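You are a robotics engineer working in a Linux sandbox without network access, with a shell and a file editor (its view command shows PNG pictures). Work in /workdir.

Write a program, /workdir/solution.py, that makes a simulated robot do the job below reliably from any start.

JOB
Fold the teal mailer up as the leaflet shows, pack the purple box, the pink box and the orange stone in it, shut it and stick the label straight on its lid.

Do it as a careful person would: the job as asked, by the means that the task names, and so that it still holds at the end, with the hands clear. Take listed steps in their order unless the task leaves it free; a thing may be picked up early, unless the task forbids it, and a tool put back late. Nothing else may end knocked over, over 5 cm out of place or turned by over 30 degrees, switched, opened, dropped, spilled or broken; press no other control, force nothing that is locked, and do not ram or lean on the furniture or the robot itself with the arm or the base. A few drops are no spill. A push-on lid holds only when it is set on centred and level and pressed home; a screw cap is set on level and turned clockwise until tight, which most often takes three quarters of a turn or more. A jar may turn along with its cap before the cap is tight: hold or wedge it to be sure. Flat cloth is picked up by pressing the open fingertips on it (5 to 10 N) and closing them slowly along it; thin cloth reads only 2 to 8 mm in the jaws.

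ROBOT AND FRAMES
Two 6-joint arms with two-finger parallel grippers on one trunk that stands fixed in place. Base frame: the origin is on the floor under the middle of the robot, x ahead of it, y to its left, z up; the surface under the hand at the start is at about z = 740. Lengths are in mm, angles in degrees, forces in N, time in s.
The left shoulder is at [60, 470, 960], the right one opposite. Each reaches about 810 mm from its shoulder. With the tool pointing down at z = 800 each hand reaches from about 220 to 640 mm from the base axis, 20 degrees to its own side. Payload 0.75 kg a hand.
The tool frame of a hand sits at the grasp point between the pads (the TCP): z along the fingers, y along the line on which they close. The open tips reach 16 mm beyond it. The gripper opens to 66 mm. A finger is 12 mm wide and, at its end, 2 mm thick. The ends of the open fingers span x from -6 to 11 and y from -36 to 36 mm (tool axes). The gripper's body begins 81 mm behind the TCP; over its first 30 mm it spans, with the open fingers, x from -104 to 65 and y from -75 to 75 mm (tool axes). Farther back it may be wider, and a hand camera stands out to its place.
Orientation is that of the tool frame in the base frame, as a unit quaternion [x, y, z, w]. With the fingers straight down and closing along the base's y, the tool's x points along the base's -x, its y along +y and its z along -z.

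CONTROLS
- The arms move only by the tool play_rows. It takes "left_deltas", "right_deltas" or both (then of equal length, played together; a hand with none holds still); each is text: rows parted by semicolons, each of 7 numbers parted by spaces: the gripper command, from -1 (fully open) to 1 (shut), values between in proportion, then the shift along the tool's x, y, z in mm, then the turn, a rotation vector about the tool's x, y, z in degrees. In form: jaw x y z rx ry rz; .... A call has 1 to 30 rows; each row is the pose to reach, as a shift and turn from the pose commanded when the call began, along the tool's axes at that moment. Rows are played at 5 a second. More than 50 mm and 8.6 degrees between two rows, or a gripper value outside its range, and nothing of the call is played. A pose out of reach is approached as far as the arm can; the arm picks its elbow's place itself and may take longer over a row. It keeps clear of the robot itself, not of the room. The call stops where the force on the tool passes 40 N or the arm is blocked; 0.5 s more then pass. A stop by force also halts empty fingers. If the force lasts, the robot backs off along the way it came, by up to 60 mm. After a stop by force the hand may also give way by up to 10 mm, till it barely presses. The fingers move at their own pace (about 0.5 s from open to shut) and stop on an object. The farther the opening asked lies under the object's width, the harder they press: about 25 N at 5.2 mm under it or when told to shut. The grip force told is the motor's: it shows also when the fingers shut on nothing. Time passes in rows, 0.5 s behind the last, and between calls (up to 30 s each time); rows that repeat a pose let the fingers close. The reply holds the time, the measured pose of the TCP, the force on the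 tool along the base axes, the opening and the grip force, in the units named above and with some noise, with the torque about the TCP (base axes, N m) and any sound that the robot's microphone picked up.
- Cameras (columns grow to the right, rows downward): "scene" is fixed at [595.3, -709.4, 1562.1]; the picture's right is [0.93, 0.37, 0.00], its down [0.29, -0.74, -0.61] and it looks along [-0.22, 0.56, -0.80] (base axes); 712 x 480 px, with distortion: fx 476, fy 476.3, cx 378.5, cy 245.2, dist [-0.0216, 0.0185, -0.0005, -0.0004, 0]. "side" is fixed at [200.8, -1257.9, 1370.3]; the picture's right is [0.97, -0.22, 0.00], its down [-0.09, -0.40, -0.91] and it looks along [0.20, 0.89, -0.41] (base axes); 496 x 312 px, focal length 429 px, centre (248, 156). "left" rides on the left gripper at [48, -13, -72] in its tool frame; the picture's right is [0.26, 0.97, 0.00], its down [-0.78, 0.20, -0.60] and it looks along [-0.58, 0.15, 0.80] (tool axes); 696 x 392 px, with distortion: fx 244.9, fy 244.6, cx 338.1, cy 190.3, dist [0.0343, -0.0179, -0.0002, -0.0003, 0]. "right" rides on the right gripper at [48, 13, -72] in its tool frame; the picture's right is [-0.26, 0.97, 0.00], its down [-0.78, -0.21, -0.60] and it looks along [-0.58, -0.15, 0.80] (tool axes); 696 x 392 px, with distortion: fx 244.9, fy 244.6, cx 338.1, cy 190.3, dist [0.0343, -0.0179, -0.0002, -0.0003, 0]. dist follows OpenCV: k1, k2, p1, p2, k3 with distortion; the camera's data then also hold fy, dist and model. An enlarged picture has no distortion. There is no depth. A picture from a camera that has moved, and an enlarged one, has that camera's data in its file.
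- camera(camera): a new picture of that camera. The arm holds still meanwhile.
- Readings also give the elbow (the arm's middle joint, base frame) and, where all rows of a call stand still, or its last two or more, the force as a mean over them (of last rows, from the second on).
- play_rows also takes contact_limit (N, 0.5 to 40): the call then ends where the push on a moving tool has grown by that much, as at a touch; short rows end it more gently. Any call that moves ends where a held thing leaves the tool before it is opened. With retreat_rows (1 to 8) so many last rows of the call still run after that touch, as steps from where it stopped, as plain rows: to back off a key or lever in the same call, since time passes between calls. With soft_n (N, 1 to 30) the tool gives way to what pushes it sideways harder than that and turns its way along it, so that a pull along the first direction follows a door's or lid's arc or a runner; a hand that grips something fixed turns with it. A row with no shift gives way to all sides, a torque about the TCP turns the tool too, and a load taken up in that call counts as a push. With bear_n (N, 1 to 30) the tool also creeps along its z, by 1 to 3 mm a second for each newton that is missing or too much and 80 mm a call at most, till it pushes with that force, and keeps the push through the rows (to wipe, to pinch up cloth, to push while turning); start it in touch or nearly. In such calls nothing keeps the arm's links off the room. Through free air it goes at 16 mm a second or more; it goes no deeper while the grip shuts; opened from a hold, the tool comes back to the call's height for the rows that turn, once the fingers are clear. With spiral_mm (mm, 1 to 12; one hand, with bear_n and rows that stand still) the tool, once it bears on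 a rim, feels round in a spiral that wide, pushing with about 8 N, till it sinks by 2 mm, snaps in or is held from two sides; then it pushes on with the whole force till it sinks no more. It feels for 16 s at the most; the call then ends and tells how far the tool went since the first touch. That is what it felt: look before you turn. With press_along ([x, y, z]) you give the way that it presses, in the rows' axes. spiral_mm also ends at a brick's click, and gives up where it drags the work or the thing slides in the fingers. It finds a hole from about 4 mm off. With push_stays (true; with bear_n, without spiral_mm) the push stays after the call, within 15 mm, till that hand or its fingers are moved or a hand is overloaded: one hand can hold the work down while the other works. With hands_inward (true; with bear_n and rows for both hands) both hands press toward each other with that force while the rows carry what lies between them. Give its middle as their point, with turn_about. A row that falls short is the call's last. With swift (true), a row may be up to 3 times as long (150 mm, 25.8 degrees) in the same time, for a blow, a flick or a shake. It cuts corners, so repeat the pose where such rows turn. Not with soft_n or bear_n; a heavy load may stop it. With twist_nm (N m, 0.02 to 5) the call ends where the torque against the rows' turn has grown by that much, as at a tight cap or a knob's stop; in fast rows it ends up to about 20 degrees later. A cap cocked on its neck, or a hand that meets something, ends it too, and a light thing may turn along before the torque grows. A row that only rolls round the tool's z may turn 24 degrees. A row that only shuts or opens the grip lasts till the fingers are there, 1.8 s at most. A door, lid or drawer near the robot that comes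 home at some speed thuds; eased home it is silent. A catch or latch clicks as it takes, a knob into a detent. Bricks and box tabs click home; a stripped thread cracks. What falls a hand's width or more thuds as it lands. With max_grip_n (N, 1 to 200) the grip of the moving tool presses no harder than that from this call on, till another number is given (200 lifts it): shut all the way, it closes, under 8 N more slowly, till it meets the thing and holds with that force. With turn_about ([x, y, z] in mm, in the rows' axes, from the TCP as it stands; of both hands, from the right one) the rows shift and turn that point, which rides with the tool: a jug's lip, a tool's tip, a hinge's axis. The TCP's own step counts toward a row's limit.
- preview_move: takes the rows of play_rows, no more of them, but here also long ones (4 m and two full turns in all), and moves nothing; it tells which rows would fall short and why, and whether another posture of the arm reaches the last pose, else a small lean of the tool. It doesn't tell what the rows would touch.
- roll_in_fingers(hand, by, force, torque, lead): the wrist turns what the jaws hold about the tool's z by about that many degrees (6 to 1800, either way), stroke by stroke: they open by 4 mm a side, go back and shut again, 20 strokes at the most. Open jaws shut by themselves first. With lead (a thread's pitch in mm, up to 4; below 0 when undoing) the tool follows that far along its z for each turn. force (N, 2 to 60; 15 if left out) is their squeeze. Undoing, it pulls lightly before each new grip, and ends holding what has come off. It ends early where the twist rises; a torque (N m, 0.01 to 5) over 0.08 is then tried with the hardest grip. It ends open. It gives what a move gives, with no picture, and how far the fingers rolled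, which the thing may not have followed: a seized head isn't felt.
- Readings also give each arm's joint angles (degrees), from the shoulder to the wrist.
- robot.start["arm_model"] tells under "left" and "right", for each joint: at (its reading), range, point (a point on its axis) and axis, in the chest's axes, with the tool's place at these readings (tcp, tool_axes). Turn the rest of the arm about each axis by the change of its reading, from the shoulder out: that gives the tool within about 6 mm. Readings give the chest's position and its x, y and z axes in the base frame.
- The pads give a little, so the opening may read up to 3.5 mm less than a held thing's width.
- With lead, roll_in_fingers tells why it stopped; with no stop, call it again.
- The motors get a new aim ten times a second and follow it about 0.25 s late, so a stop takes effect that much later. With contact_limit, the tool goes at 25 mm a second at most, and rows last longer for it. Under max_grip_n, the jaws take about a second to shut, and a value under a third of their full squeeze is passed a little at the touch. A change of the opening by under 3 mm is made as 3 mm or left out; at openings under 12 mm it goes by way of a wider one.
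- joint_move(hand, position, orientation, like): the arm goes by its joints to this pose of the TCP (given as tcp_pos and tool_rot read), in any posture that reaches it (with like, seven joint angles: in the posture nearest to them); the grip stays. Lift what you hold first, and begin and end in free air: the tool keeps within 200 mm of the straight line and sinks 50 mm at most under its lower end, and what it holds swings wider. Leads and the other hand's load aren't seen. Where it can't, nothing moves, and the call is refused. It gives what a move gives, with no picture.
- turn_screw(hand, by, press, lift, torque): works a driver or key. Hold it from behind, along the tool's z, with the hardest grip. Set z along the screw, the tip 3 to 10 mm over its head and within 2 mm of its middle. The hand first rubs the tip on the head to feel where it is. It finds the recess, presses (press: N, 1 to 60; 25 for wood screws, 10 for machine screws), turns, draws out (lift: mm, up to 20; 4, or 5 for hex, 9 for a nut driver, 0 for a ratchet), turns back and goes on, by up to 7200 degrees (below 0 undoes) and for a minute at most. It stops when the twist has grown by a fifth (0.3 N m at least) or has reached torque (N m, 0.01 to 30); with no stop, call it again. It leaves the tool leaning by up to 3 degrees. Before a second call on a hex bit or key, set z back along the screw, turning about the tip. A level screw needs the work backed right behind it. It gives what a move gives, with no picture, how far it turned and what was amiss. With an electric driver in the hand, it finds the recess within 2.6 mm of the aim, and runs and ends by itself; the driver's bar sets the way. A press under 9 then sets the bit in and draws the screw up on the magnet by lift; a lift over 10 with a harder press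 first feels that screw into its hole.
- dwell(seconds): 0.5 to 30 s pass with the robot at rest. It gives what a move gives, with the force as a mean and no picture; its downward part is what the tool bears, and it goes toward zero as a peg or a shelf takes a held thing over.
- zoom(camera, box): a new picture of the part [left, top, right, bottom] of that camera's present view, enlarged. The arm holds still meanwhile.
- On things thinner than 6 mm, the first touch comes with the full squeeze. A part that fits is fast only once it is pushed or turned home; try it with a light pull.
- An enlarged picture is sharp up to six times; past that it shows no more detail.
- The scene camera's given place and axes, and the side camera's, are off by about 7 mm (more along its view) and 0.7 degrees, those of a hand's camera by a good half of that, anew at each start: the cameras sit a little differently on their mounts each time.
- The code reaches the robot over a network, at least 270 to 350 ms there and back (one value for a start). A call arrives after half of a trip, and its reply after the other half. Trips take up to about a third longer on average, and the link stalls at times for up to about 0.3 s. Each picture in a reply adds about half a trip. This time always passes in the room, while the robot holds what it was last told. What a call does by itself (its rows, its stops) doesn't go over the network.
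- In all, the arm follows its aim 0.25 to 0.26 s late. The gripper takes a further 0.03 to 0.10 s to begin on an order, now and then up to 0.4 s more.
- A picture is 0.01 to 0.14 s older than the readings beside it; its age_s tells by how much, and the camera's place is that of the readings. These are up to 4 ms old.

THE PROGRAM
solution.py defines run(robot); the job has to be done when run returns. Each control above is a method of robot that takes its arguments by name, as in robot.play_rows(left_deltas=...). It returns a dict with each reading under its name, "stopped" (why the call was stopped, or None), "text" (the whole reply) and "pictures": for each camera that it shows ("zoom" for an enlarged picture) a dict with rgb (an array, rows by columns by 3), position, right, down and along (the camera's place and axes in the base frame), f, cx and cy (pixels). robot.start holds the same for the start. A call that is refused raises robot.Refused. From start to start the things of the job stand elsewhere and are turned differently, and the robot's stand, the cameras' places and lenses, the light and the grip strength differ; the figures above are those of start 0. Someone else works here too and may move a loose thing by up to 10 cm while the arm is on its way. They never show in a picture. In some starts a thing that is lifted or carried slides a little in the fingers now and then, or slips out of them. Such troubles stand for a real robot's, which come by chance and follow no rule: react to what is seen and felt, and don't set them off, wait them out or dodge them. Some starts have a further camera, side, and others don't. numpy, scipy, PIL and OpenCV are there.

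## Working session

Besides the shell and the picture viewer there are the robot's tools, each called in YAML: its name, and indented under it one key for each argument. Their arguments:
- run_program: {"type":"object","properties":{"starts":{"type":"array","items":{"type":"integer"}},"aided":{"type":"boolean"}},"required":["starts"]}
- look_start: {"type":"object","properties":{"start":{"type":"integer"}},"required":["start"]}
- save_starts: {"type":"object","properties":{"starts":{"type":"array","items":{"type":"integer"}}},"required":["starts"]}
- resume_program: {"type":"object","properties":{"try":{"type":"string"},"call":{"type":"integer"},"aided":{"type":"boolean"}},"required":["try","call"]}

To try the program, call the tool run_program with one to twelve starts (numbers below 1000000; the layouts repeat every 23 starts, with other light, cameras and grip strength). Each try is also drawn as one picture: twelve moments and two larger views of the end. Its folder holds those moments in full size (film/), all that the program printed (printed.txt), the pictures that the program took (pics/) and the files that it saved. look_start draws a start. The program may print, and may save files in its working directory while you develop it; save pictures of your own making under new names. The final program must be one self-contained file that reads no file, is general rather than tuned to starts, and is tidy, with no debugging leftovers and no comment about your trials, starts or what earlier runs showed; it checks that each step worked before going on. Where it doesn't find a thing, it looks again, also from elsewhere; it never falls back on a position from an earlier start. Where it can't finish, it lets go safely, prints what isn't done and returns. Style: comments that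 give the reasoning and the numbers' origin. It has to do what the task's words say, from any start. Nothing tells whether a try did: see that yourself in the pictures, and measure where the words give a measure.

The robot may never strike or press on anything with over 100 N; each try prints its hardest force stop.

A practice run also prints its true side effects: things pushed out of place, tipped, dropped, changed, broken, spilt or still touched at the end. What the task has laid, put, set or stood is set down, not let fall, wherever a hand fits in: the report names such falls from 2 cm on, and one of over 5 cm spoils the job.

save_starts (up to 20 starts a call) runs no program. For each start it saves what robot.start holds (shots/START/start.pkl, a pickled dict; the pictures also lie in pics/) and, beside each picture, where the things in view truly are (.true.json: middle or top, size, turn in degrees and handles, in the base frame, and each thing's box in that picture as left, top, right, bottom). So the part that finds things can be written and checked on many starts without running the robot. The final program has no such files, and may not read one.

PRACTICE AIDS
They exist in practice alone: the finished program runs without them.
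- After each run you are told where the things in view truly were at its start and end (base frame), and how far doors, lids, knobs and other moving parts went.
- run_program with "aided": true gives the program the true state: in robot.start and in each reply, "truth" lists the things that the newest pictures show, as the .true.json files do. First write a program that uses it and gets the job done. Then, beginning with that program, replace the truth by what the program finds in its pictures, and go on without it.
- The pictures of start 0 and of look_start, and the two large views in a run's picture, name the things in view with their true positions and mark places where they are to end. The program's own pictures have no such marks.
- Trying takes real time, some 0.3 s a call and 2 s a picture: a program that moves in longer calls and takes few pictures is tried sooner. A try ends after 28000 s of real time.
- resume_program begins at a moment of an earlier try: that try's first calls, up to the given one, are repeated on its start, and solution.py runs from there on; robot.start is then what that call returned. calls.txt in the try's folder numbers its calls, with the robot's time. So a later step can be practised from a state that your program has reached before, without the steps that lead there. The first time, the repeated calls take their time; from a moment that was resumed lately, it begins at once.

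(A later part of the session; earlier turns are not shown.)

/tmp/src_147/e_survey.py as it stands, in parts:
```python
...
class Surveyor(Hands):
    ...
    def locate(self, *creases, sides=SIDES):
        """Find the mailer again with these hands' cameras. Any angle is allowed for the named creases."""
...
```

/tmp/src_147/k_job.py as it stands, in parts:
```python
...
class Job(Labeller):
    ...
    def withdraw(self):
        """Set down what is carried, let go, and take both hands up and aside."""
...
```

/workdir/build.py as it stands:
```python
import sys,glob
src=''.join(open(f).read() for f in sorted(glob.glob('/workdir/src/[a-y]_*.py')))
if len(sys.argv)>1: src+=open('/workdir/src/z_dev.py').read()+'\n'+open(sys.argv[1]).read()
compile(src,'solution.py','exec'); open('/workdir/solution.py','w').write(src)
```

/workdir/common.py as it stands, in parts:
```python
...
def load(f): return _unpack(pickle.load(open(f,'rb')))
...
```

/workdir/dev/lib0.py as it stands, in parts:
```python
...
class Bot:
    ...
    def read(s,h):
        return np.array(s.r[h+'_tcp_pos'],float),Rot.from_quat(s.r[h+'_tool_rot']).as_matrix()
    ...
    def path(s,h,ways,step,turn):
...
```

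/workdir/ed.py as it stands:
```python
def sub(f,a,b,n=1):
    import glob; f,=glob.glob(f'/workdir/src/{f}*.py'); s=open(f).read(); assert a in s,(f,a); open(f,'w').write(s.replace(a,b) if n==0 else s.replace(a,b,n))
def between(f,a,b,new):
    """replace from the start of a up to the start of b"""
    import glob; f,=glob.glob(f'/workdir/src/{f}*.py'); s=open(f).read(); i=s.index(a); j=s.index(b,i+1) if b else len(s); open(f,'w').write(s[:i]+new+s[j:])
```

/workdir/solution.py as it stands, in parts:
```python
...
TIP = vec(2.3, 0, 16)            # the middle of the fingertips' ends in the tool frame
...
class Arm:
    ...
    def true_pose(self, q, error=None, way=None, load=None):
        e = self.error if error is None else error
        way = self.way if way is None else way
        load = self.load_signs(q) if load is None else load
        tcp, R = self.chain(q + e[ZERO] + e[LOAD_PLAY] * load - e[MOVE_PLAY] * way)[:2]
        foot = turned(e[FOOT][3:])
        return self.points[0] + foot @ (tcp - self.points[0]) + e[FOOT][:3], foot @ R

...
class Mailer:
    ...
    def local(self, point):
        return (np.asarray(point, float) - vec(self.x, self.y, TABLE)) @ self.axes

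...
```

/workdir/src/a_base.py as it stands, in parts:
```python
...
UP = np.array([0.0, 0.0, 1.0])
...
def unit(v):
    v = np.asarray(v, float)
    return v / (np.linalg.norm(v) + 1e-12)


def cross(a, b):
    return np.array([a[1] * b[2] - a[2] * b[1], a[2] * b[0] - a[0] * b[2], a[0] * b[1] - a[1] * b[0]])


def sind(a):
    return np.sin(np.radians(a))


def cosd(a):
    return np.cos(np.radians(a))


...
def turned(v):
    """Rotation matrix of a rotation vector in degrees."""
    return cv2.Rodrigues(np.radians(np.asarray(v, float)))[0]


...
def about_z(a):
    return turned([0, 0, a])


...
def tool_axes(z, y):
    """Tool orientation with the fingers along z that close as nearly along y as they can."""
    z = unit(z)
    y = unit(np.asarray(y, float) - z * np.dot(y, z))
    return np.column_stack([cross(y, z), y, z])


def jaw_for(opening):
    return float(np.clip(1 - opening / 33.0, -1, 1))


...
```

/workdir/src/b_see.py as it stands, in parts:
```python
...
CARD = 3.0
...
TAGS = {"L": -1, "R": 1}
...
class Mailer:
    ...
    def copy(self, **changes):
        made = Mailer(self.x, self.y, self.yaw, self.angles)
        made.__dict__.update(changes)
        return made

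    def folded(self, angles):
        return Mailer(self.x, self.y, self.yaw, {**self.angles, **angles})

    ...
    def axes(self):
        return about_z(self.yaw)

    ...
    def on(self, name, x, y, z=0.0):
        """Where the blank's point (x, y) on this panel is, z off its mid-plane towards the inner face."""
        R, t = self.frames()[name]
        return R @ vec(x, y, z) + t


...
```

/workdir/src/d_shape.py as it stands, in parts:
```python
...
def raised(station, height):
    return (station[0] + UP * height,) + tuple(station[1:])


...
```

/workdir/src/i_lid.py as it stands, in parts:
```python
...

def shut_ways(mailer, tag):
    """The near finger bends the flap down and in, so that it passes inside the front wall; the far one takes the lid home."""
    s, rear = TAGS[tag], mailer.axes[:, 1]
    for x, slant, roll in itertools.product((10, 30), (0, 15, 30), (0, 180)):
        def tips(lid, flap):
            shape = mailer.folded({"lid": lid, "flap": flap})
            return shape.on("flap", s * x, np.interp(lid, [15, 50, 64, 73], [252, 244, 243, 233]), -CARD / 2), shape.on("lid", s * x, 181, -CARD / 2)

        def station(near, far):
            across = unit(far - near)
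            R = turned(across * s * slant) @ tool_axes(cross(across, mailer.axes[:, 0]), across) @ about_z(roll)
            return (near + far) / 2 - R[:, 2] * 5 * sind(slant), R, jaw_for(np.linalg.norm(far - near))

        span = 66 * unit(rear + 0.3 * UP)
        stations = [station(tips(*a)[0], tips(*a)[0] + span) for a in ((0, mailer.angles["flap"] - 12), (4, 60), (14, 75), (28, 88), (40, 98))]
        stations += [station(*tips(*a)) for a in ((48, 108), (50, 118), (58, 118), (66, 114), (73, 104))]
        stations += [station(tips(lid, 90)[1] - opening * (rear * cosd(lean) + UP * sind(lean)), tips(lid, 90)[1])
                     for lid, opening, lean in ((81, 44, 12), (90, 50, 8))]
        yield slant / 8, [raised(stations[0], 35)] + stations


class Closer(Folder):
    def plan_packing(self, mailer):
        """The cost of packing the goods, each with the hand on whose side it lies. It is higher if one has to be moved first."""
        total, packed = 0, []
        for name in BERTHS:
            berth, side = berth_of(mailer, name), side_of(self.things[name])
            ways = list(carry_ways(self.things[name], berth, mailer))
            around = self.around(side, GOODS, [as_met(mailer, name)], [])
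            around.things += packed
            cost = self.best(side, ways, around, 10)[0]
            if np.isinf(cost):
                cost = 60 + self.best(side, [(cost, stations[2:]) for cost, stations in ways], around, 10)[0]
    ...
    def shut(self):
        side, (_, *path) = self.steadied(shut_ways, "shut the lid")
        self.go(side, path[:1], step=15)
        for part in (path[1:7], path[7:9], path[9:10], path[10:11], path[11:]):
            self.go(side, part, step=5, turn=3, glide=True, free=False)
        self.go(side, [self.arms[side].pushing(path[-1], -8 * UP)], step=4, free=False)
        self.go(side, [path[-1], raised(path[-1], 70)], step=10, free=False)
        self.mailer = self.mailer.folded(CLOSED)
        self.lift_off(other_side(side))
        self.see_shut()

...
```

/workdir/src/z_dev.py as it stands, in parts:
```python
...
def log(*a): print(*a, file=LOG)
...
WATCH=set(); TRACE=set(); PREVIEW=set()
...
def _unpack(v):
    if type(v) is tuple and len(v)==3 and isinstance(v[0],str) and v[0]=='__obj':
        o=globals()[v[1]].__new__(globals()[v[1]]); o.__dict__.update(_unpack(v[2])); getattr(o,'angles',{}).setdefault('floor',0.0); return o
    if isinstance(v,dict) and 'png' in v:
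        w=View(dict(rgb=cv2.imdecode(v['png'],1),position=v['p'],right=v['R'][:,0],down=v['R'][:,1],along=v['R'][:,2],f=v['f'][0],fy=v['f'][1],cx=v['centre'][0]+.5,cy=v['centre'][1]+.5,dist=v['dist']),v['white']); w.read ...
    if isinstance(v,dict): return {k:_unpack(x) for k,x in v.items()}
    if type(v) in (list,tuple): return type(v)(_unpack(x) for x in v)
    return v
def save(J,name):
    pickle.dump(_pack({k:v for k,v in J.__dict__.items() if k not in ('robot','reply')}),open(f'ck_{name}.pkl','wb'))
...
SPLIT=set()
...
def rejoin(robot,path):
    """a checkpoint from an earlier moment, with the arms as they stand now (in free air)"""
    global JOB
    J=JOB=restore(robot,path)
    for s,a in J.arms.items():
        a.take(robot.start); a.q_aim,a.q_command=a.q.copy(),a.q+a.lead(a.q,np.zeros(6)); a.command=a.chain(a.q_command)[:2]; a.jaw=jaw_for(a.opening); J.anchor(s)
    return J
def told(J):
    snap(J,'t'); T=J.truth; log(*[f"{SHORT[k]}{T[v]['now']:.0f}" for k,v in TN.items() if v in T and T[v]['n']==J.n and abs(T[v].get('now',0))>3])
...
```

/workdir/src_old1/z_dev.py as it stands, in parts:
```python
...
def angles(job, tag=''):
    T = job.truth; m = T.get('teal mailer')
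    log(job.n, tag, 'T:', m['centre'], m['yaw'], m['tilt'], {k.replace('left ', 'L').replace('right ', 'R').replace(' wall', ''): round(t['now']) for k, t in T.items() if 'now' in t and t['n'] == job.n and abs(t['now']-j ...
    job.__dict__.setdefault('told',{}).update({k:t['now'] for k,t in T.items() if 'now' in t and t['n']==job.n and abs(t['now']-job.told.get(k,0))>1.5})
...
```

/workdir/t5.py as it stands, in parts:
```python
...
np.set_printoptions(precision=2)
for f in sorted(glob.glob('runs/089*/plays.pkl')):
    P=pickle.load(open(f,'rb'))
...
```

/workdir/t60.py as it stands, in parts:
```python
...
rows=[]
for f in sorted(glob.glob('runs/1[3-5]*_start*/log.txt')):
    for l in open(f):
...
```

View /workdir/m.png

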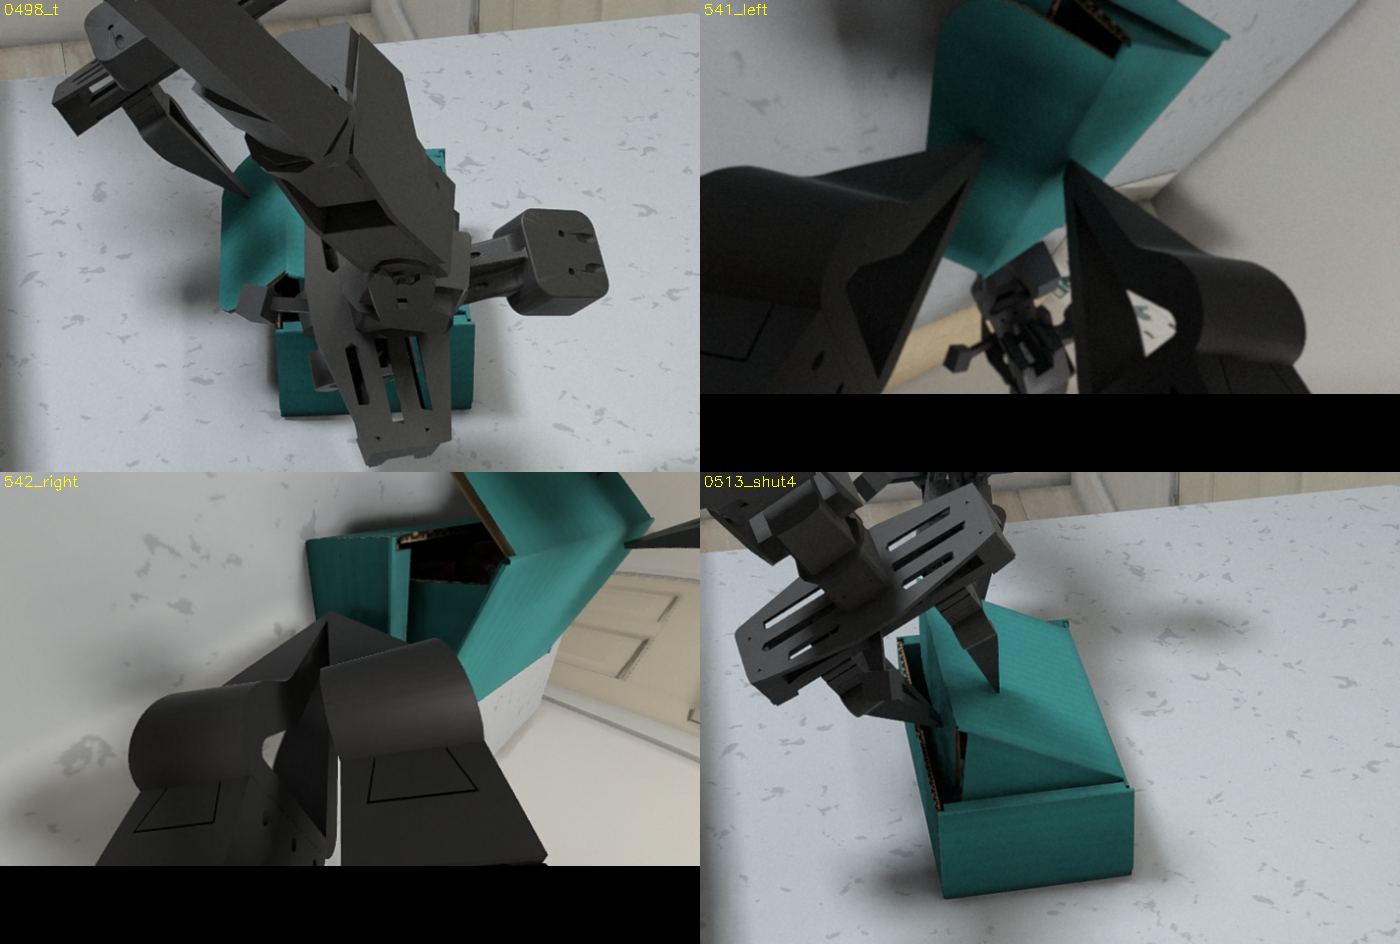

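```bash
cd /workdir && grep -n "def press" -A32 src/g_carry.py src/h_fold.py src/e_survey.py | cut -d- -f3- | head -80; grep -n "def lift_off" -A8 src/*.py | cut -d- -f3-; grep -n "def bear_down" -A10 src/*.py | cut -d- -f3-; grep -n "def pair" -A28 src/*.py | cut -d- -f3-; grep -n "self.press(" src/*.py; sed -n 60,96p src/b_see.py; sed -n 156,174p src/b_see.py
```

```text
        above, station = stations
        self.travel(side, above)
        self.go(side, [raised(station, 8)])
        self.go(side, [station, self.arms[side].pushing(station, force)], step=4, free=False)

    def lift_off(self, side):
        tip, R = self.arms[side].tip()
        self.go(side, [(tip, R), (tip + UP * 80, R)], free=False)

    def leeway(self, mailer):
        """How far the mailer stays from what must not be moved, and from tipping off the table."""
        points = card_points(mailer)
        fixed = [thing.solid.distance(points).min() for name, thing in self.things.items() if name not in GOODS]
        return min(plate_distance(points), self.on_table(mailer.at(0, 30, 0)) - 50, *fixed)

    def free_routes(self, goal):
        ends = min(self.leeway(self.mailer), self.leeway(goal)) - 3
        for wanted in (min(25, ends), min(10, ends)):
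            for route in routes(self.mailer, goal):
                if all(self.leeway(mailer) > wanted for mailer in some(route, 7) + route):
                    yield route

    def plan_leg(self, side, route):
        """The hold with which this hand gets the mailer farthest along the route."""
        start, ways = route[0], []
        for touched, holds in handles(start):
            for cost, (above, grip) in self.rank(side, holds, self.around(side, [*touched, *GOODS], others=[]), 20):
                path = [(mailer.at(*start.local(grip[0])), about_z(mailer.yaw - start.yaw) @ grip[1], SHUT) for mailer in route[1:]]
                ways += [(cost + 8 * (len(path) - end) + 30 * (end < len(path)), [above, grip] + path[:end]) for end in range(1, len(path) + 1)]
        cost, stations = self.best(side, ways, self.around(side, [*PANELS, *GOODS], others=[]))
        return cost, side, stations


src/h_fold.py:283:    def press_ways(self, side, mailer):
        home = unit((self.arms[side].points[1] - mailer.at(0, 0, 0)) * (1, 1, 0))
        leans = [(home, 10)] + [(about_z(heading) @ home, lean) for heading in (0, -35, 35) for lean in (25, 40)]
        # The blank twists the more easily the farther out it is pressed, so its front corners are a last resort.
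        spots = [(x, y, abs(x) / 5) for x in (-65, -35, 0, 35, 65) for y in (-20, 31)]
        spots += [(x, y, -y) for x in (-82, 82) for y in (-42, -75) if mailer.angles["front"] < RAKED]
        for (x, y, cost), (out, lean), roll in itertools.product(spots, leans, (0, 90, -90)):
            station = (mailer.at(x, y, CARD + 1), leaning(out, lean, 0, roll), SHUT)
            yield cost + abs(lean - 25) / 5, [raised(station, 70), station]

    def hoist_under(self, side, stations, holder):
        """Get a finger under an edge that lies flat, while the holder lifts the blank."""
        held = self.arms[holder].tip() + (SHUT,)
        self.go(holder, [hoisted(self.mailer, held, stations[1][0])], step=12, free=False)
        self.go(side, stations[1:2], step=15)
        self.go(side, stations[2:3], step=6, free=False)
        self.go(holder, [held], step=8, free=False)
        if self.arms[holder].tip()[0][2] > held[0][2] + 8:
            raise Trouble("the blank has slid in the fingers")

    def sweep(self, side, name, stations):
        """Push a panel over with the finger that is under its edge. A crease takes about 1 N for each 60 mm of its length."""
        edge = edges(self.mailer, name)[0]
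        angles = np.linspace(edge.start, peak_of(name), len(stations) - 2)
        arc = [self.arms[side].pushing(s, -edge.out * edge.width / 60) for s in stations[2:]]
        self.go(side, arc[:1], step=4, free=False)
        self.go(side, arc[1:], step=12, free=False)
        rest = rest_of(name)
        back = [s for s, a in zip(arc, angles) if a > rest - 600 / edge.length][::-1]
        clear = (back[-1][0] + 22 * edge.way(rest),) + back[-1][1:]
        self.go(side, back[1:] + [clear, raised(clear, 40)], step=15)

    def push_round(self, side, name, stations, start):
src/g_carry.py:83:    def lift_off(self, side):
        tip, R = self.arms[side].tip()
        self.go(side, [(tip, R), (tip + UP * 80, R)], free=False)

    def leeway(self, mailer):
        """How far the mailer stays from what must not be moved, and from tipping off the table."""
        points = card_points(mailer)
        fixed = [thing.solid.distance(points).min() for name, thing in self.things.items() if name not in GOODS]
        return min(plate_distance(points), self.on_table(mailer.at(0, 30, 0)) - 50, *fixed)
src/g_carry.py:68:    def bear_down(self, side, force):
        """The arms give 4 mm for each newton sideways, so a hand holds the mailer by pressing it on the table."""
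        arm = self.arms[side]
        self.go(side, [arm.pushing(arm.tip() + (arm.jaw,), -force * UP)], step=5, free=False)

    def let_go(self, side, distance=55, opening=40):
        station = self.arms[side].tip() + (SHUT,)
        self.go(side, [station] + [backed(station, 0, jaw_for(opening))] * 2 + [backed(station, distance, jaw_for(opening))], step=20)

    def press(self, side, stations, force=-15 * UP):
        above, station = stations
src/d_shape.py:197:    def pair(self, side, ways, touched, helps, held, mailers):
        """The cost, the hand and its stations, and the other hand's, which stays at the end of its way to help.

        Loose goods are left out of account, as they can be put aside."""
        works = self.rank(side, ways, self.around(side, [*touched, *GOODS], mailers[:1], []), 20)
        holds = self.rank(other_side(side), helps, self.around(other_side(side), [*held, *GOODS], mailers, []), 300) if works else []
        found = (np.inf, side, None, None)
        for (cost, work), (more, hold) in itertools.product(works, holds):
            gap = 20
            for a, b in itertools.product(some(work)[::-1], hold[::-1]) if cost + more < found[0] else ():
                gap = min(gap, hands_apart(a, b))
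                if gap <= 3:
                    break
            else:
                found = cheapest([found, (cost + more + (20 - gap) ** 2 / 6, side, work, hold)])
        return found

    def travel(self, side, goal, settle=False):
        """Go from one free place to another by the joints, over whatever stands between."""
        arm, around, start = self.arms[side], self.around(side), self.station(side)
        enough = min(25, around.clearance(start) - 2, around.clearance(goal) - 2)
        paths = []
        for height in (0, 40, 80, 130, 190, 250):
            ends = []
            for tip, R, jaw in (start, goal):
                above = [(tip + UP * height + unit((arm.points[1] - tip) * (1, 1, 0)) * back, R, jaw) for back in range(0, height + 1, 20)]
                ends.append(above[np.argmax(np.minimum(arm.postures(above)[1], 3))])
            q = arm.postures([start] + ends + [goal])[0]
            rows = []
src/h_fold.py:358:            self.press(holder, press, edge.out * edge.width / 80 - UP * (13 + edge.width / 36))
src/h_fold.py:512:                self.press(side, seat, -20 * UP)
src/i_lid.py:147:        self.press(other_side(side), hold)
src/j_label.py:107:        self.press(helper, self.choose(helper, self.tack_ways(helper, self.mailer), self.around(helper, PANELS), "tack the label"))

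# The blank in its own frame: origin in the middle of the floor panel, X to the right along the
# box, Y towards the lid. Measured on rectified pictures of the flat card, which is 3 mm thick.
CARD = 3.0
HALF_X, HALF_Y = 93.3, 52.6
TAGS = {"L": -1, "R": 1}


def mirrored(half):
    return half + [(-x, y) for x, y in half[::-1] if x]


def panels():
    """name: (parent, a point on its crease, the way from the crease into the panel, outline)."""
    made = {
        "floor": (None, (0, 0), (0, 1), mirrored([(HALF_X, -HALF_Y), (HALF_X, HALF_Y)])),
        "front": ("floor", (0, -HALF_Y), (0, -1), mirrored([(0, -100), (7, -103), (10, -110), (91, -110), (91, -HALF_Y)])),
        "back": ("floor", (0, HALF_Y), (0, 1), mirrored([(91, HALF_Y), (91, 111.5)])),
        "lid": ("back", (0, 110.7), (0, 1), mirrored([(83, 111.5), (83, 213)])),
        "flap": ("lid", (0, 211.7), (0, 1), mirrored([(78, 213), (78, 240), (76, 250), (71, 257.5), (63, 262.5), (54, 264)])),
    }
    ear = [(91, 55), (135, 55), (139.5, 59), (139.5, 93), (114, 108), (91, 108.5)]
    for tag, s in TAGS.items():
        for name, parent, crease, outline in (
                ("front ear", "front", 90.0, [(x, -y) for x, y in ear]),
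                ("back ear", "back", 90.0, ear),
                ("wing", "lid", 82.0, [(83, 113), (100, 118.5), (110, 126.5), (120, 139), (132, 157), (132, 189), (83, 205)]),
                ("outer", "floor", HALF_X, [(HALF_X, -54), (152.5, -54), (152.5, 54), (HALF_X, 54)]),
                ("top", "outer " + tag, 151.3, [(152.5, -50), (158.2, -49.7), (158.2, 49.7), (152.5, 50)]),
                ("inner", "top " + tag, 158.2, [(158.2, -49.7), (215.2, -46.7), (215.2, 46.7), (158.2, 49.7)])):
            made[f"{name} {tag}"] = (parent, (s * crease, 0), (s, 0), [(s * x, y) for x, y in outline])
    return {name: (parent, vec(*at, 0), vec(*way, 0), np.array(outline, float))
            for name, (parent, at, way, outline) in made.items()}


PANELS = panels()

    def local(self, point):
        return (np.asarray(point, float) - vec(self.x, self.y, TABLE)) @ self.axes

    def frames(self):
        """For each panel the rotation and shift that take the flat blank's mid-plane to its place."""
        rocked = self.axes @ turned(vec(-self.angles["floor"], 0, 0))
        frames = {"floor": (rocked, self.at(0, HALF_Y, 0) - rocked @ vec(0, HALF_Y, -CARD / 2))}
        for name, (parent, crease, way, _) in PANELS.items():
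            if parent:
                R, t = frames[parent]
                fold = turned(cross(way, UP) * self.angles[name])
                frames[name] = (R @ fold, t + R @ (crease - fold @ crease))
        return frames

    def on(self, name, x, y, z=0.0):
        """Where the blank's point (x, y) on this panel is, z off its mid-plane towards the inner face."""
        R, t = self.frames()[name]
        return R @ vec(x, y, z) + t
```

```bash
cd /workdir && cat > x.py <<'E'
E
python3 build.py x.py && cp solution.py /tmp/devsol.py && python3 build.py && cat > /tmp/st.py <<'E'
import sys,glob,pickle,re,os
os.chdir('/tmp'); sys.path.insert(0,'/tmp')
from devsol import *
import devsol
for d in sorted(glob.glob('/workdir/runs/1[2-6]*/ck_19.pkl')):
    d=os.path.dirname(d)
    try:
        P=pickle.load(open(d+'/plays.pkl','rb')); txt=open(d+'/log.txt').read()
        out=[]
        for k in (18,19):
            S=devsol._unpack(pickle.load(open(f'{d}/ck_{k}.pkl','rb'))); m=S['mailer']; n0=S['n']
            for p in P:
                if n0<p['n']<n0+9 and not p['free']:
                    a=S['arms'][p['side']]; tcp,R=a.true_pose(p['q'],p['error'],p['way']); t=m.local(tcp+R@TIP)
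                    if abs(t[0])>75 and t[2]<80:
                        lean=np.degrees(np.arccos(-R[2,2])); out.append(f"{p['side'][0]} {t.round(1)} lean{lean:.0f}"); break
        print(d[-11:],*out)
    except Exception as e: print(d[-11:],'x',repr(e)[:50])
E
python3 /tmp/st.py
```

```text
120_start49 r [ 91.3 -10.4  60.9] lean29 r [ 90.9 -11.4  60.9] lean39
120_start50 r [91.8 -9.5 61.3] lean29 r [ 92.6 -11.2  61. ] lean39
120_start53 r [ 92.2 -12.   61.7] lean29 l [-91.9 -11.   62.1] lean39
124_start47 r [ 91.2 -10.8  62.2] lean29 r [ 91.4 -11.4  62.1] lean39
124_start48 r [92.6 -8.6 62.5] lean29 l [-94.  -11.3  61.3] lean39
124_start52 r [ 91.1 -10.9  62.5] lean29 r [ 91.4 -11.5  63. ] lean39
124_start55 r [95.2 -8.6 59.7] lean29 r [95.5 -8.8 58.5] lean39
127_start59 l [-91.9 -11.5  61.5] lean29 r [ 90.4 -11.5  62.3] lean39
127_start60 l [-92.2  -9.4  61.5] lean29 l [-93.3  -8.5  61.9] lean39
127_start61 r [92.6 -9.9 62.2] lean30 r [91.5 -9.6 62.1] lean39
127_start62 r [90.9 -9.8 63.6] lean30 r [ 91.4 -11.   63.2] lean39
127_start64 l [-90.8 -11.8  61.5] lean29 l [-93.  -10.9  61.4] lean39
127_start65 l [-90.1 -12.2  61.5] lean30 r [92.7 -9.6 61.7] lean39
127_start66 r [ 91.  -11.7  61.2] lean29 r [91.9 -9.7 61.4] lean39
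137_start61 r [ 92.4 -10.6  62.4] lean29 l [-92.3 -13.9  61.4] lean39
138_start72 l [-91.7 -11.2  60.6] lean29 r [ 92.1 -11.4  61. ] lean39
138_start75 r [ 90.8 -11.3  63.4] lean30 l [-90.7 -11.1  62. ] lean39
138_start77 r [92.  -8.3 61. ] lean29 l [-89.9 -12.5  60.7] lean40
145_start74 r [92.6 -9.5 62.1] lean29 r [91.5 -9.6 62.2] lean39
145_start79 l [-91.  -11.8  61.1] lean29 l [-90.5 -11.2  61.4] lean39
145_start80 r [ 91.5 -10.2  61.4] lean30 l [-93.9  -8.5  61.5] lean39
145_start81 r [ 91. -12.  62.] lean29 r [ 91.9 -11.4  62.1] lean39
145_start82 r [91.6 -9.3 62.1] lean29 r [91.2 -9.9 62.3] lean39
145_start83 r [ 92.3 -10.7  59.3] lean29 l [-91.7 -10.1  62. ] lean39
146_start84 r [91.7 -9.4 63.1] lean30 r [92.7 -9.8 62.8] lean39
146_start85 r [89.7 -9.6 63.7] lean30 r [ 92.2 -11.3  63.9] lean39
146_start86 l [-92.8 -10.6  61.5] lean30 r [ 91.8 -11.4  61.9] lean40
146_start87 l [-91.1 -10.7  60.9] lean29 l [-91.9 -10.3  60.9] lean38
146_start88 r [92.  -9.3 62.5] lean30 r [90.8 -9.3 62.4] lean40
146_start89 r [ 91.  -11.   60.9] lean29 r [ 92.2 -10.7  61.2] lean39
51_start100 r [ 91.9 -11.1  60.1] lean29 l [-92.4 -12.5  61.8] lean39
51_start101 l [-93.5  -9.1  61.4] lean29 r [ 92.  -10.6  60.8] lean39
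151_start96 r [ 92.2 -10.1  61.4] lean29 r [ 90.9 -11.6  61.8] lean39
151_start97 r [93.2 -8.3 62.1] lean29 r [93.3 -8.9 62.3] lean39
151_start98 l [-91.8 -10.9  61.5] lean30 r [ 90.3 -11.9  63.5] lean39
151_start99 r [ 91.4 -10.   61.9] lean29 l [-90.1 -11.9  61.8] lean39
61_start120 r [92.3 -8.9 62. ] lean29 l [-91.2 -10.7  62.4] lean39
```

```bash
cd /workdir && cp src/i_lid.py /tmp/i_lid_158.py && cat > x.py <<'E'
OLD=shut_ways
def new_ways(mailer, tag, LEAD, TILT=0.3):
    s, rear = TAGS[tag], mailer.axes[:, 1]
    for x, slant, roll in itertools.product((10, 30), (0, 15, 30), (0, 180)):
        def tips(lid, flap, y=None):
            shape = mailer.folded({"lid": lid, "flap": flap})
            return shape.on("flap", s * x, y or np.interp(lid, [15, 50, 64, 73], [252, 244, 243, 233]), -CARD / 2), shape.on("lid", s * x, 181, -CARD / 2)

        def station(near, far):
            across = unit(far - near)
            R = turned(across * s * slant) @ tool_axes(cross(across, mailer.axes[:, 0]), across) @ about_z(roll)
            return (near + far) / 2 - R[:, 2] * 5 * sind(slant), R, jaw_for(np.linalg.norm(far - near))

        span = 66 * unit(rear + TILT * UP)
        stations = [station(tips(*a)[0], tips(*a)[0] + span) for a in LEAD(mailer.angles['lid'],mailer.angles['flap'])]
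        stations += [station(*tips(*a)) for a in ((48, 108), (50, 118), (58, 118), (66, 114), (73, 104))]
        stations += [station(tips(lid, 90)[1] - opening * (rear * cosd(lean) + UP * sind(lean)), tips(lid, 90)[1])
                     for lid, opening, lean in ((81, 44, 12), (90, 50, 8))]
        yield slant / 8, [raised(stations[0], 35)] + stations

def run(robot):
    global shut_ways
    J=rejoin(robot,'161_start120/ck_19.pkl'); J.n=481
    J.mailer=J.mailer.copy(x=415,y=-7,yaw=-98).folded({'lid':45,'flap':55})
    J.withdraw(); J.locate('lid','flap'); told(J)
    try: J.shut()
    except Trouble as e: log('old:',e)
    J.withdraw(); J.locate('lid','flap'); told(J); save(J,'h'); log('HALF',J.n)
    WATCH.add('shut'); SPLIT.add('shut4')
    shut_ways=partial(new_ways,LEAD=lambda L,F:((L,F-12,254),(L-2,65,254),(48,78,254),(46,90,252),(45,100,248)))
    try: J.shut()
    except Trouble as e: log('new:',e)
E
python3 build.py x.py
```

```text
(no output)
```

resume_program:
  try: "160_start120"
  call: 481
  aided: true

```text
start 120: the program ran to its end; ended at 1549 s after 78 calls; force stops 0; side effects: none; picture: runs/163_start120/film.png
truly, at the start (base frame, mm): teal mailer middle [394.0, -1.0, 741.0], turned 12.0 degrees; purple box middle [337.0, 313.0, 748.0], turned 18.0 degrees; teal mailer inside top [393.0, 3.0, 743.0], turned 12.0 degrees; pink box middle [319.0, -443.0, 748.0], turned 3.0 degrees; orange stone middle [356.0, -308.0, 749.0], turned -178.0 degrees; label middle [438.0, -372.0, 815.0], turned -74.0 degrees; teal mailer back wall middle [376.0, 79.0, 741.0], turned to -0.0 degrees (shut 90.0, open 0.0); teal mailer left back ear middle [266.0, 53.0, 741.0], turned to 0.0 degrees (shut 90.0, open 0.0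); teal mailer lid middle [359.0, 157.0, 741.0], turned to -0.0 degrees (shut 90.0, open 0.0); teal mailer left outer wall middle [274.0, -27.0, 741.0], turned to -0.0 degrees (shut 90.0, open 0.0); teal mailer left lid wing middle [258.0, 135.0, 741.0], turned to 0.0 degrees (shut 90.0, open 0.0); teal mailer left wall top middle [242.0, -34.0, 741.0], turned to -0.0 degrees (shut 90.0, open 0.0); teal mailer right back ear middle [486.0, 102.0, 741.0], turned to 0.0 degrees (shut 90.0, open 0.0); teal mailer front wall middle [411.0, -80.0, 741.0], turned to -0.0 degrees (shut 90.0, open 0.0); teal mailer right lid wing middle [459.0, 180.0, 741.0], turned to 0.0 degrees (shut 90.0, open 0.0); teal mailer left front ear middle [301.0, -103.0, 741.0], turned to -0.0 degrees (shut 90.0, open 0.0)
truly, at the end (base frame, mm): teal mailer middle [408.0, -2.0, 742.0], turned -98.0 degrees; purple box middle [413.0, -10.0, 751.0], turned -96.0 degrees; teal mailer inside top [412.0, -3.0, 743.0], turned -98.0 degrees; pink box middle [406.0, -42.0, 767.0], turned 172.0 degrees; orange stone middle [413.0, 22.0, 768.0], turned -100.0 degrees; label middle [438.0, -372.0, 815.0], turned -74.0 degrees; teal mailer tuck flap middle [352.0, 6.0, 857.0], turned to 40.3 degrees (shut 90.0, open 0.0); teal mailer right lid wing middle [394.0, -83.0, 813.0], turned to 90.4 degrees (shut 90.0, open 0.0); teal mailer left lid wing middle [417.0, 80.0, 813.0], turned to 90.1 degrees (shut 90.0, open 0.0); teal mailer right wall top middle [395.0, -91.0, 800.0], turned to 89.4 degrees (shut 90.0, open 0.0); teal mailer left wall top middle [421.0, 87.0, 799.0], turned to 95.0 degrees (shut 90.0, open 0.0); teal mailer left front ear middle [392.0, 91.0, 769.0], turned to 89.5 degrees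 (shut 90.0, open 0.0); teal mailer right outer wall middle [395.0, -95.0, 771.0], turned to 89.5 degrees (shut 90.0, open 0.0); teal mailer right inner wall middle [396.0, -88.0, 771.0], turned to 89.9 degrees (shut 90.0, open 0.0); teal mailer lid middle [418.0, -3.0, 830.0], turned to 52.8 degrees (shut 90.0, open 0.0); teal mailer left outer wall middle [421.0, 91.0, 771.0], turned to 89.6 degrees (shut 90.0, open 0.0)
truly, parts that move: teal mailer back wall turns from 90 (shut) to 0 (open) degrees: -0 at the start, -0 to 91.3 on the way, 91.1 at the end; teal mailer left back ear turns from 90 (shut) to 0 (open) degrees: 0 at the start, 0 to 0 on the way, 0 at the end; teal mailer lid turns from 90 (shut) to 0 (open) degrees: -0 at the start, -0 to 86.2 on the way, 52.8 at the end; teal mailer left outer wall turns from 90 (shut) to 0 (open) degrees: -0 at the start, -0 to 89.6 on the way, 89.6 at the end; teal mailer left lid wing turns from 90 (shut) to 0 (open) degrees: 0 at the start, 0 to 90.1 on the way, 90.1 at the end; teal mailer left wall top turns from 90 (shut) to 0 (open) degrees: -0 at the start, -0 to 95 on the way, 95 at the end; teal mailer right back ear turns from 90 (shut) to 0 (open) degrees: 0 at the start, 0 to 0 on the way, 0 at the end; teal mailer front wall turns from 90 (shut) to 0 (open) degrees: -0 at the start, -0 to 90 on the way, 90 at the end
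```

```bash
cd /workdir && python3 build.py; cat runs/163_start120/log.txt | sed 's/ feL.*//; s/ wL90.*//' | cut -c1-200
```

```text
    489 loc (415,-7,-98) d0 e(7.0,-5.5,-0.4) 573:0.81 577:0.81 li43/40 fl50/47 wL93/90
li40 fl47
    491 plan shut the lid 38r
    510 loc (415,-7,-98) d1 e(6.9,-4.5,-0.2) 487:0.73 497:0.74 li53/52 fl88/41 tL90/95 iL90/85
old: the lid has not stayed shut
    518 loc (415,-7,-98) d1 e(7.2,-5.2,-0.3) 503:0.74 522:0.76 fl63/41 tL90/95 iL90/85
li52 fl41
HALF 519
    519 plan shut the lid 44r
    525 shut2 r A [ 30.2 -67.2 114.3] B [ 30.6  -4.4 132.8] lag [0.1 1.2 0.5] F [-1.  1.  2.] o 65.5 0.3
         tray[-4. -8.  1.]0.3 fr90 li55 fl44
    527 shut4 r A [ 29.4 -66.3 108.7] B [ 29.3  -3.1 127.2] lag [-1.  -2.6  0.7] F [ 5. -3.  2.] o 65.8 0.1
         tray[-4. -8.  1.]0.3 fr90 li58 fl47
    529 shut4 r A [ 28.3 -61.4 107. ] B [ 27.9   1.7 125.6] lag [-2.3 -5.3  0.1] F [ 5. -4.  0.] o 65.8 0.3
         tray[-4. -8.  1.]0.3 fr90 li59 fl49
    531 shut4 r A [ 26.6 -54.3 106.3] B [ 26.   9. 125.] lag [-4.1 -6.6  1.4] F [ 6. -4.  1.] o 66.0 0.4
         tray[-4. -8.  1.]0.3 fr90 li62 fl51
    533 shut4 r A [ 25.4 -49.2 107. ] B [ 24.7  14.1 125.6] lag [-5.3 -9.7  1.9] F [ 6. -6.  1.] o 66.0 0.6
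         tray[-4. -8.  1.]0.3 fr90 li63 fl51
    535 shut4 r A [ 28.1 -36.5 102.9] B [ 28.2   2.6 112.3] lag [-2.2 -0.5  2.4] F [ 3. -3.  2.] o 40.2 0.0
         tray[-4. -8.  1.]0.3 fr90 li67 fl47
    537 shut4 r A [ 29.3 -31.3  97.6] B [ 29.3   0.6 109.4] lag [-1.   0.   1.5] F [-6.  4. -1.] o 34.0 0.1
         tray[-4. -8.  1.]0.3 fr90 li68 fl47
    539 shut4 r A [ 29.3 -34.8  85.5] B [ 29.3  -4.6 101.2] lag [-1.1  0.8  1.1] F [-1.  1.  4.] o 34.0 0.0
         tray[-4. -8.  1.]0.3 fr90 li76 fl47
    541 shut4 r A [ 29.6 -37.6  76.3] B [29.6 -8.1 93.2] lag [-0.7  2.5  1.7] F [-2.  1.  3.] o 34.0 0.1
         tray[-4. -8.  1.]0.3 fr90 li82 fl47
    543 shut4 r A [ 31.  -41.7  73.6] B [ 31.  -10.5  86.4] lag [0.7 3.5 2.6] F [ 4. -1.  1.] o 33.8 0.0
         tray[-4. -8.  1.]0.3 fr90 li83 fl47
    545 shut4 r A [ 29.9 -57.4  66.7] B [ 29.9 -14.   76. ] lag [-0.4  1.5  1.5] F [ 5. -3.  1.] o 44.4 0.1
         tray[-4. -8.  1.]0.3 fr90 li85 fl44
    547 shut4 r A [ 29.  -64.6  60.1] B [ 28.9 -16.7  66.9] lag [-1.4  0.9  3.4] F [ 8. -4.  4.] o 48.3 0.0
         tray[-4. -8.  1.]0.3 fr90 li86 fl44
    549 shut5 r A [ 29.8 -64.7  59.1] B [ 29.6 -16.4  66.3] lag [-7.3  3.9 14.3] F [-1.  1. 17.] o 48.8 0.9
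         tray[-4. -8.  1.]0.3 fr90 li86 fl38
    551 shut6 r A [ 31.1 -65.9 127. ] B [ 31.3 -18.  133.6] lag [ 0.9 -0.4  0.2] F [-0.  1. -3.] o 48.3 0.2
         tray[-4. -8.  1.]0.3 fr90 li53 fl40
    557 loc (416,-6,-98) d1 e(7.8,-4.3,0.1) 491:0.75 495:0.76 fl88/40 tL90/95 iL90/85
new: the lid has not stayed shut
```

```bash
cd /workdir && PYTHONPATH=. python3 - <<'E'
from ed import *
between('i_','def shut_ways','class Closer','''def shut_ways(mailer, tag):
    """The near finger bends the flap down and in, so that it passes inside the front wall; the far one takes the lid home.

    A lid that has been down before gives way sooner than its flap, which then comes down outside the wall. So the flap is
    pressed against the wall and drawn up along it until it slips in over the edge, and the lid is brought down once more."""
    s, rear = TAGS[tag], mailer.axes[:, 1]
    for x, slant, roll in itertools.product((10, 30), (0, 15, 30), (0, 180)):
        def tips(lid, flap, y):
            shape = mailer.folded({"lid": lid, "flap": flap})
            return shape.on("flap", s * x, y, -CARD / 2), shape.on("lid", s * x, 181, -CARD / 2)

        def station(near, far):
            across = unit(far - near)
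            R = turned(across * s * slant) @ tool_axes(cross(across, mailer.axes[:, 0]), across) @ about_z(roll)
            return (near + far) / 2 - R[:, 2] * 5 * sind(slant), R, jaw_for(np.linalg.norm(far - near))

        def on_lid(lid, opening, lean):
            far = tips(lid, 90, 233)[1]
            return station(far - opening * (rear * cosd(lean) + UP * sind(lean)), far)

        # The lid's angle, the flap's angle, and where the near finger is on the flap.
        span = 66 * unit(rear + 0.3 * UP)
        lead = [(0, min(mailer.angles["flap"], 55) - 12, 252), (4, 60, 252), (14, 75, 252), (28, 88, 249), (40, 98, 246)]
        stations = [station(tips(*a)[0], tips(*a)[0] + span) for a in lead]
        down = [station(*tips(*a)) for a in ((48, 108, 244.5), (50, 118, 244), (58, 118, 243.5), (66, 114, 241), (73, 104, 233))]
        if mailer.angles["lid"] > 15:
            stations += [down[0], on_lid(78, 44, 8)]
            stations += [station(*tips(*a)) for a in ((80, 40, 248), (79, 68, 250), (75, 82, 246), (66, 94, 240), (56, 106, 240))]
        yield slant / 8, [raised(stations[0], 35)] + stations + down + [on_lid(81, 44, 12), on_lid(90, 50, 8)]


''')
sub('i_','''        for part in (path[1:7], path[7:9], path[9:10], path[10:11], path[11:]):
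''','''        for part in (path[1:-5], path[-5:-3], path[-3:-2], path[-2:-1], path[-1:]):
''')
E
grep -n "def shut_ways" -B3 src/i_lid.py | head; grep -c "class Closer" src/i_lid.py
cat > x.py <<'E'
def run(robot):
    J=rejoin(robot,'161_start120/ck_19.pkl'); J.n=481
    J.mailer=J.mailer.copy(x=415,y=-7,yaw=-98).folded({'lid':45,'flap':55})
    J.withdraw(); J.locate('lid','flap'); told(J)
    J.mailer=J.mailer.folded({'lid':0})
    try: J.shut()
    except Trouble as e: log('old:',e)
    J.withdraw(); J.locate('lid','flap'); told(J); log('HALF',J.n)
    WATCH.add('shut'); SPLIT.add('shut4')
    try: J.shut()
    except Trouble as e: log('new:',e)
E
python3 build.py x.py
```

```text
50-        yield slant / 8 + (100 - peak), [backed(grip, 60), grip] + arc
51-
52-
53:def shut_ways(mailer, tag):
1
```

resume_program:
  try: "160_start120"
  call: 481
  aided: true

```text
start 120: the program ran to its end; ended at 1570 s after 92 calls; force stops 0; side effects: none; picture: runs/164_start120/film.png
truly, at the start (base frame, mm): teal mailer middle [394.0, -1.0, 741.0], turned 12.0 degrees; purple box middle [337.0, 313.0, 748.0], turned 18.0 degrees; teal mailer inside top [393.0, 3.0, 743.0], turned 12.0 degrees; pink box middle [319.0, -443.0, 748.0], turned 3.0 degrees; orange stone middle [356.0, -308.0, 749.0], turned -178.0 degrees; label middle [438.0, -372.0, 815.0], turned -74.0 degrees; teal mailer back wall middle [376.0, 79.0, 741.0], turned to -0.0 degrees (shut 90.0, open 0.0); teal mailer left back ear middle [266.0, 53.0, 741.0], turned to 0.0 degrees (shut 90.0, open 0.0); teal mailer lid middle [359.0, 157.0, 741.0], turned to -0.0 degrees (shut 90.0, open 0.0); teal mailer left outer wall middle [274.0, -27.0, 741.0], turned to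 -0.0 degrees (shut 90.0, open 0.0); teal mailer left lid wing middle [258.0, 135.0, 741.0], turned to 0.0 degrees (shut 90.0, open 0.0); teal mailer left wall top middle [242.0, -34.0, 741.0], turned to -0.0 degrees (shut 90.0, open 0.0); teal mailer right back ear middle [486.0, 102.0, 741.0], turned to 0.0 degrees (shut 90.0, open 0.0); teal mailer front wall middle [411.0, -80.0, 741.0], turned to -0.0 degrees (shut 90.0, open 0.0); teal mailer right lid wing middle [459.0, 180.0, 741.0], turned to 0.0 degrees (shut 90.0, open 0.0); teal mailer left front ear middle [301.0, -103.0, 741.0], turned to -0.0 degrees (shut 90.0, open 0.0)
truly, at the end (base frame, mm): teal mailer middle [414.0, -1.0, 742.0], turned -95.0 degrees; purple box middle [419.0, -9.0, 751.0], turned -93.0 degrees; teal mailer inside top [418.0, -1.0, 743.0], turned -95.0 degrees; pink box middle [415.0, -42.0, 767.0], turned 176.0 degrees; orange stone middle [417.0, 23.0, 768.0], turned -96.0 degrees; label middle [438.0, -372.0, 815.0], turned -74.0 degrees; teal mailer tuck flap middle [358.0, 3.0, 857.0], turned to 40.6 degrees (shut 90.0, open 0.0); teal mailer right lid wing middle [405.0, -82.0, 812.0], turned to 90.4 degrees (shut 90.0, open 0.0); teal mailer left lid wing middle [418.0, 81.0, 812.0], turned to 90.1 degrees (shut 90.0, open 0.0); teal mailer right wall top middle [407.0, -91.0, 800.0], turned to 89.4 degrees (shut 90.0, open 0.0); teal mailer left wall top middle [421.0, 89.0, 799.0], turned to 94.9 degrees (shut 90.0, open 0.0); teal mailer lid middle [424.0, -2.0, 829.0], turned to 53.1 degrees (shut 90.0, open 0.0); teal mailer right outer wall middle [406.0, -94.0, 771.0], turned to 89.5 degrees (shut 90.0, open 0.0); teal mailer right inner wall middle [407.0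, -87.0, 771.0], turned to 89.9 degrees (shut 90.0, open 0.0); teal mailer left outer wall middle [421.0, 92.0, 771.0], turned to 89.6 degrees (shut 90.0, open 0.0); teal mailer left inner wall middle [421.0, 85.0, 770.0], turned to 85.1 degrees (shut 90.0, open 0.0)
truly, parts that move: teal mailer back wall turns from 90 (shut) to 0 (open) degrees: -0 at the start, -0 to 91.3 on the way, 91.1 at the end; teal mailer left back ear turns from 90 (shut) to 0 (open) degrees: 0 at the start, 0 to 0 on the way, 0 at the end; teal mailer lid turns from 90 (shut) to 0 (open) degrees: -0 at the start, -0 to 87 on the way, 53.1 at the end; teal mailer left outer wall turns from 90 (shut) to 0 (open) degrees: -0 at the start, -0 to 89.7 on the way, 89.6 at the end; teal mailer left lid wing turns from 90 (shut) to 0 (open) degrees: 0 at the start, 0 to 90.1 on the way, 90.1 at the end; teal mailer left wall top turns from 90 (shut) to 0 (open) degrees: -0 at the start, -0 to 94.9 on the way, 94.9 at the end; teal mailer right back ear turns from 90 (shut) to 0 (open) degrees: 0 at the start, 0 to 0 on the way, 0 at the end; teal mailer front wall turns from 90 (shut) to 0 (open) degrees: -0 at the start, -0 to 90.1 on the way, 90.1 at the end
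```

```bash
cd /workdir && cp cand_158.py solution.py; cat runs/164_start120/log.txt | sed 's/ feL.*//; s/ wL90.*//' | cut -c1-200 | awk '/^         tray/{printf " %s\n",$0;next}{printf "\n%s",$0}' | grep -v '^$' | sed 's/  */ /g'
```

```text
 489 loc (415,-7,-98) d1 e(7.7,-5.5,-0.5) 582:0.81 li43/40 fl50/47
li40 fl47
 491 plan shut the lid 28r
 510 loc (415,-6,-98) d1 e(7.7,-4.1,-0.2) 487:0.74 491:0.75 li53/52 fl88/40 wL93/90 tL90/95 iL90/86
old: the lid has not stayed shut
 518 loc (415,-7,-98) d1 e(8.0,-4.9,-0.3) 506:0.73 516:0.75 fl87/40 tL90/95 iL90/86
li52 fl40
HALF 519
 519 plan shut the lid 70r
 525 shut2 r A [ 30.4 93.3 212.8] B [ 30.4 30.6 193.8] lag [0.1 1.2 1.1] F [-1. 0. 2.] o 65.5 0.0 tray[-4. -9. 2.]0.3 fr90 ba91 li52 fl40
 527 shut4 r A [ 30.7 76.5 199.1] B [ 30.9 13.7 180.5] lag [ 0.4 0.8 -0.9] F [-7. 5. 1.] o 65.5 0.1 tray[-4. -9. 2.]0.3 fr90 ba91 li52 fl40
 529 shut4 r A [ 31. 52.7 180.6] B [ 31.1 -10. 161.9] lag [ 0.7 -0.5 -0.3] F [-6. 4. -1.] o 65.5 0.1 tray[-4. -9. 1.]0.3 fr90 ba91 li52 fl40
 531 shut4 r A [ 31.6 36.3 155.8] B [ 31.5 -26.5 137.2] lag [1.2 0.3 0.6] F [-6. 4. -1.] o 65.5 0.1 tray[-4. -9. 1.]0.3 fr90 li52 fl40
 533 shut4 r A [ 30. -35.3 116.5] B [ 29.8 27.5 135.1] lag [-0.4 -0.7 1.1] F [ 0. -0. 4.] o 65.5 0.2 tray[-4. -9. 1.]0.3 fr90 li58 fl40
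 535 shut4 r A [ 30.7 -34.5 101.1] B [ 30.7 4.4 110.4] lag [0.4 1.4 0.5] F [-1. 1. 3.] o 40.0 0.1 tray[-4. -9. 1.]-0.7 fr90 li66 fl40
 537 shut4 r A [ 29.9 -55.3 72.9] B [ 30.2 -12.8 78.9] lag [-0.3 2.5 0.8] F [-1. -0. 3.] o 43.0 0.0 tray[-4. -9. 1.]-0.7 fr90 li82 fl40
 539 shut4 r A [ 29.2 -77.3 64.7] B [ 29.3 -14.7 76.3] lag [-1.1 0.8 0.7] F [-7. 3. -1.] o 63.7 0.1 tray[-4. -9. 1.]-0.7 fr90 li79 fl43
 541 shut4 r A [ 28.2 -72.1 52.1] B [ 27.8 -19.8 77.6] lag [-2.3 -4.1 1.1] F [-1. -1. 3.] o 58.2 0.0 tray[-4. -9. 1.]0.3 fr90 li82 fl58
 543 shut4 r A [ 27.5 -68.4 57. ] B [ 27.1 -22.4 80.9] lag [-3. -8.7 -0.7] F [ 0. -3. -4.] o 51.8 1.3 tray[-4. -9. 1.]0.3 fr90 li79 fl65
 545 shut4 r A [ 26. -60.7 78.3] B [ 25.4 -20.7 92.2] lag [ -4.6 -10.8 0.6] F [ 1. -3. -3.] o 42.3 1.9 tray[-4. -8. 1.]0.3 fr90 li70 fl76
 547 shut4 r A [ 25.5 -54.1 91.5] B [ 24.7 -17.4 101.2] lag [ -5.2 -14. -1. ] F [ 6. -6. 1.] o 38.0 2.5 tray[-4. -8. 1.]0.3 fr90 li64 fl80
 549 shut4 r A [ 25. -50.1 99.9] B [ 24.2 -9.8 109.2] lag [ -5.7 -13.5 -0.7] F [ 4. -6. 2.] o 41.4 1.6 tray[-4. -8. 1.]0.3 fr90 li60 fl80
 551 shut4 r A [ 26.6 -41.4 97. ] B [ 26. -9. 108.7] lag [-4. -9.9 0.9] F [-5. -0. -1.] o 34.5 1.6 tray[-6. -2. 1.]3.3 fr90 li61 fl84
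 553 shut4 r A [ 26.5 -44.3 85.2] B [ 26.1 -13.6 101. ] lag [-4. -8.4 0.9] F [ 0. -3. 4.] o 34.5 1.3 tray[-6. -2. 1.]3.3 fr90 li68 fl85
 555 shut4 r A [ 26.8 -48.1 73.8] B [ 26.5 -18.2 90.9] lag [-3.7 -7.8 -0.5] F [-2. -3. 3.] o 34.5 0.5 tray[-6. -2. 1.]3.3 fr90 li74 fl80
 557 shut4 r A [ 25.9 -54.7 72. ] B [ 25.4 -22.7 84.8] lag [-4.7 -9.2 1. ] F [ 3. -6. 1.] o 34.5 1.1 tray[-6. -2. 1.]3.3 fr90 li77 fl63
 559 shut4 r A [ 28.3 -60.3 68. ] B [ 28. -17.6 77.1] lag [-2.2 -1.8 2.6] F [ 4. -3. 2.] o 43.7 0.0 tray[-6. -2. 1.]3.3 fr90 li80 fl48
 561 shut4 r A [ 27.8 -66.7 60.5] B [ 27.8 -16.4 67.6] lag [-2.6 0. 4. ] F [ 3. -3. 3.] o 50.8 0.0 tray[-6. -2. 1.]3.3 fr90 li86 fl44
 563 shut5 r A [ 29.3 -67.1 58.5] B [ 28.5 -16.4 66.1] lag [-8.1 2.7 13.9] F [-3. 0. 14.] o 51.3 1.0 tray[-6. -2. 1.]3.3 fr90 li87 fl30
 565 shut6 r A [ 30.7 -67.1 126. ] B [ 30.9 -16.8 132.8] lag [ 0.5 -0.3 -0.7] F [ 1. 0. -4.] o 50.8 0.1 tray[-6. -2. 1.]3.3 fr90 li53 fl41
 571 loc (422,-5,-94) d7 e(7.7,-4.3,0.6) 488:0.73 453:0.74 fl89/41 tL90/95 iL90/85
new: the lid has not stayed shut
```

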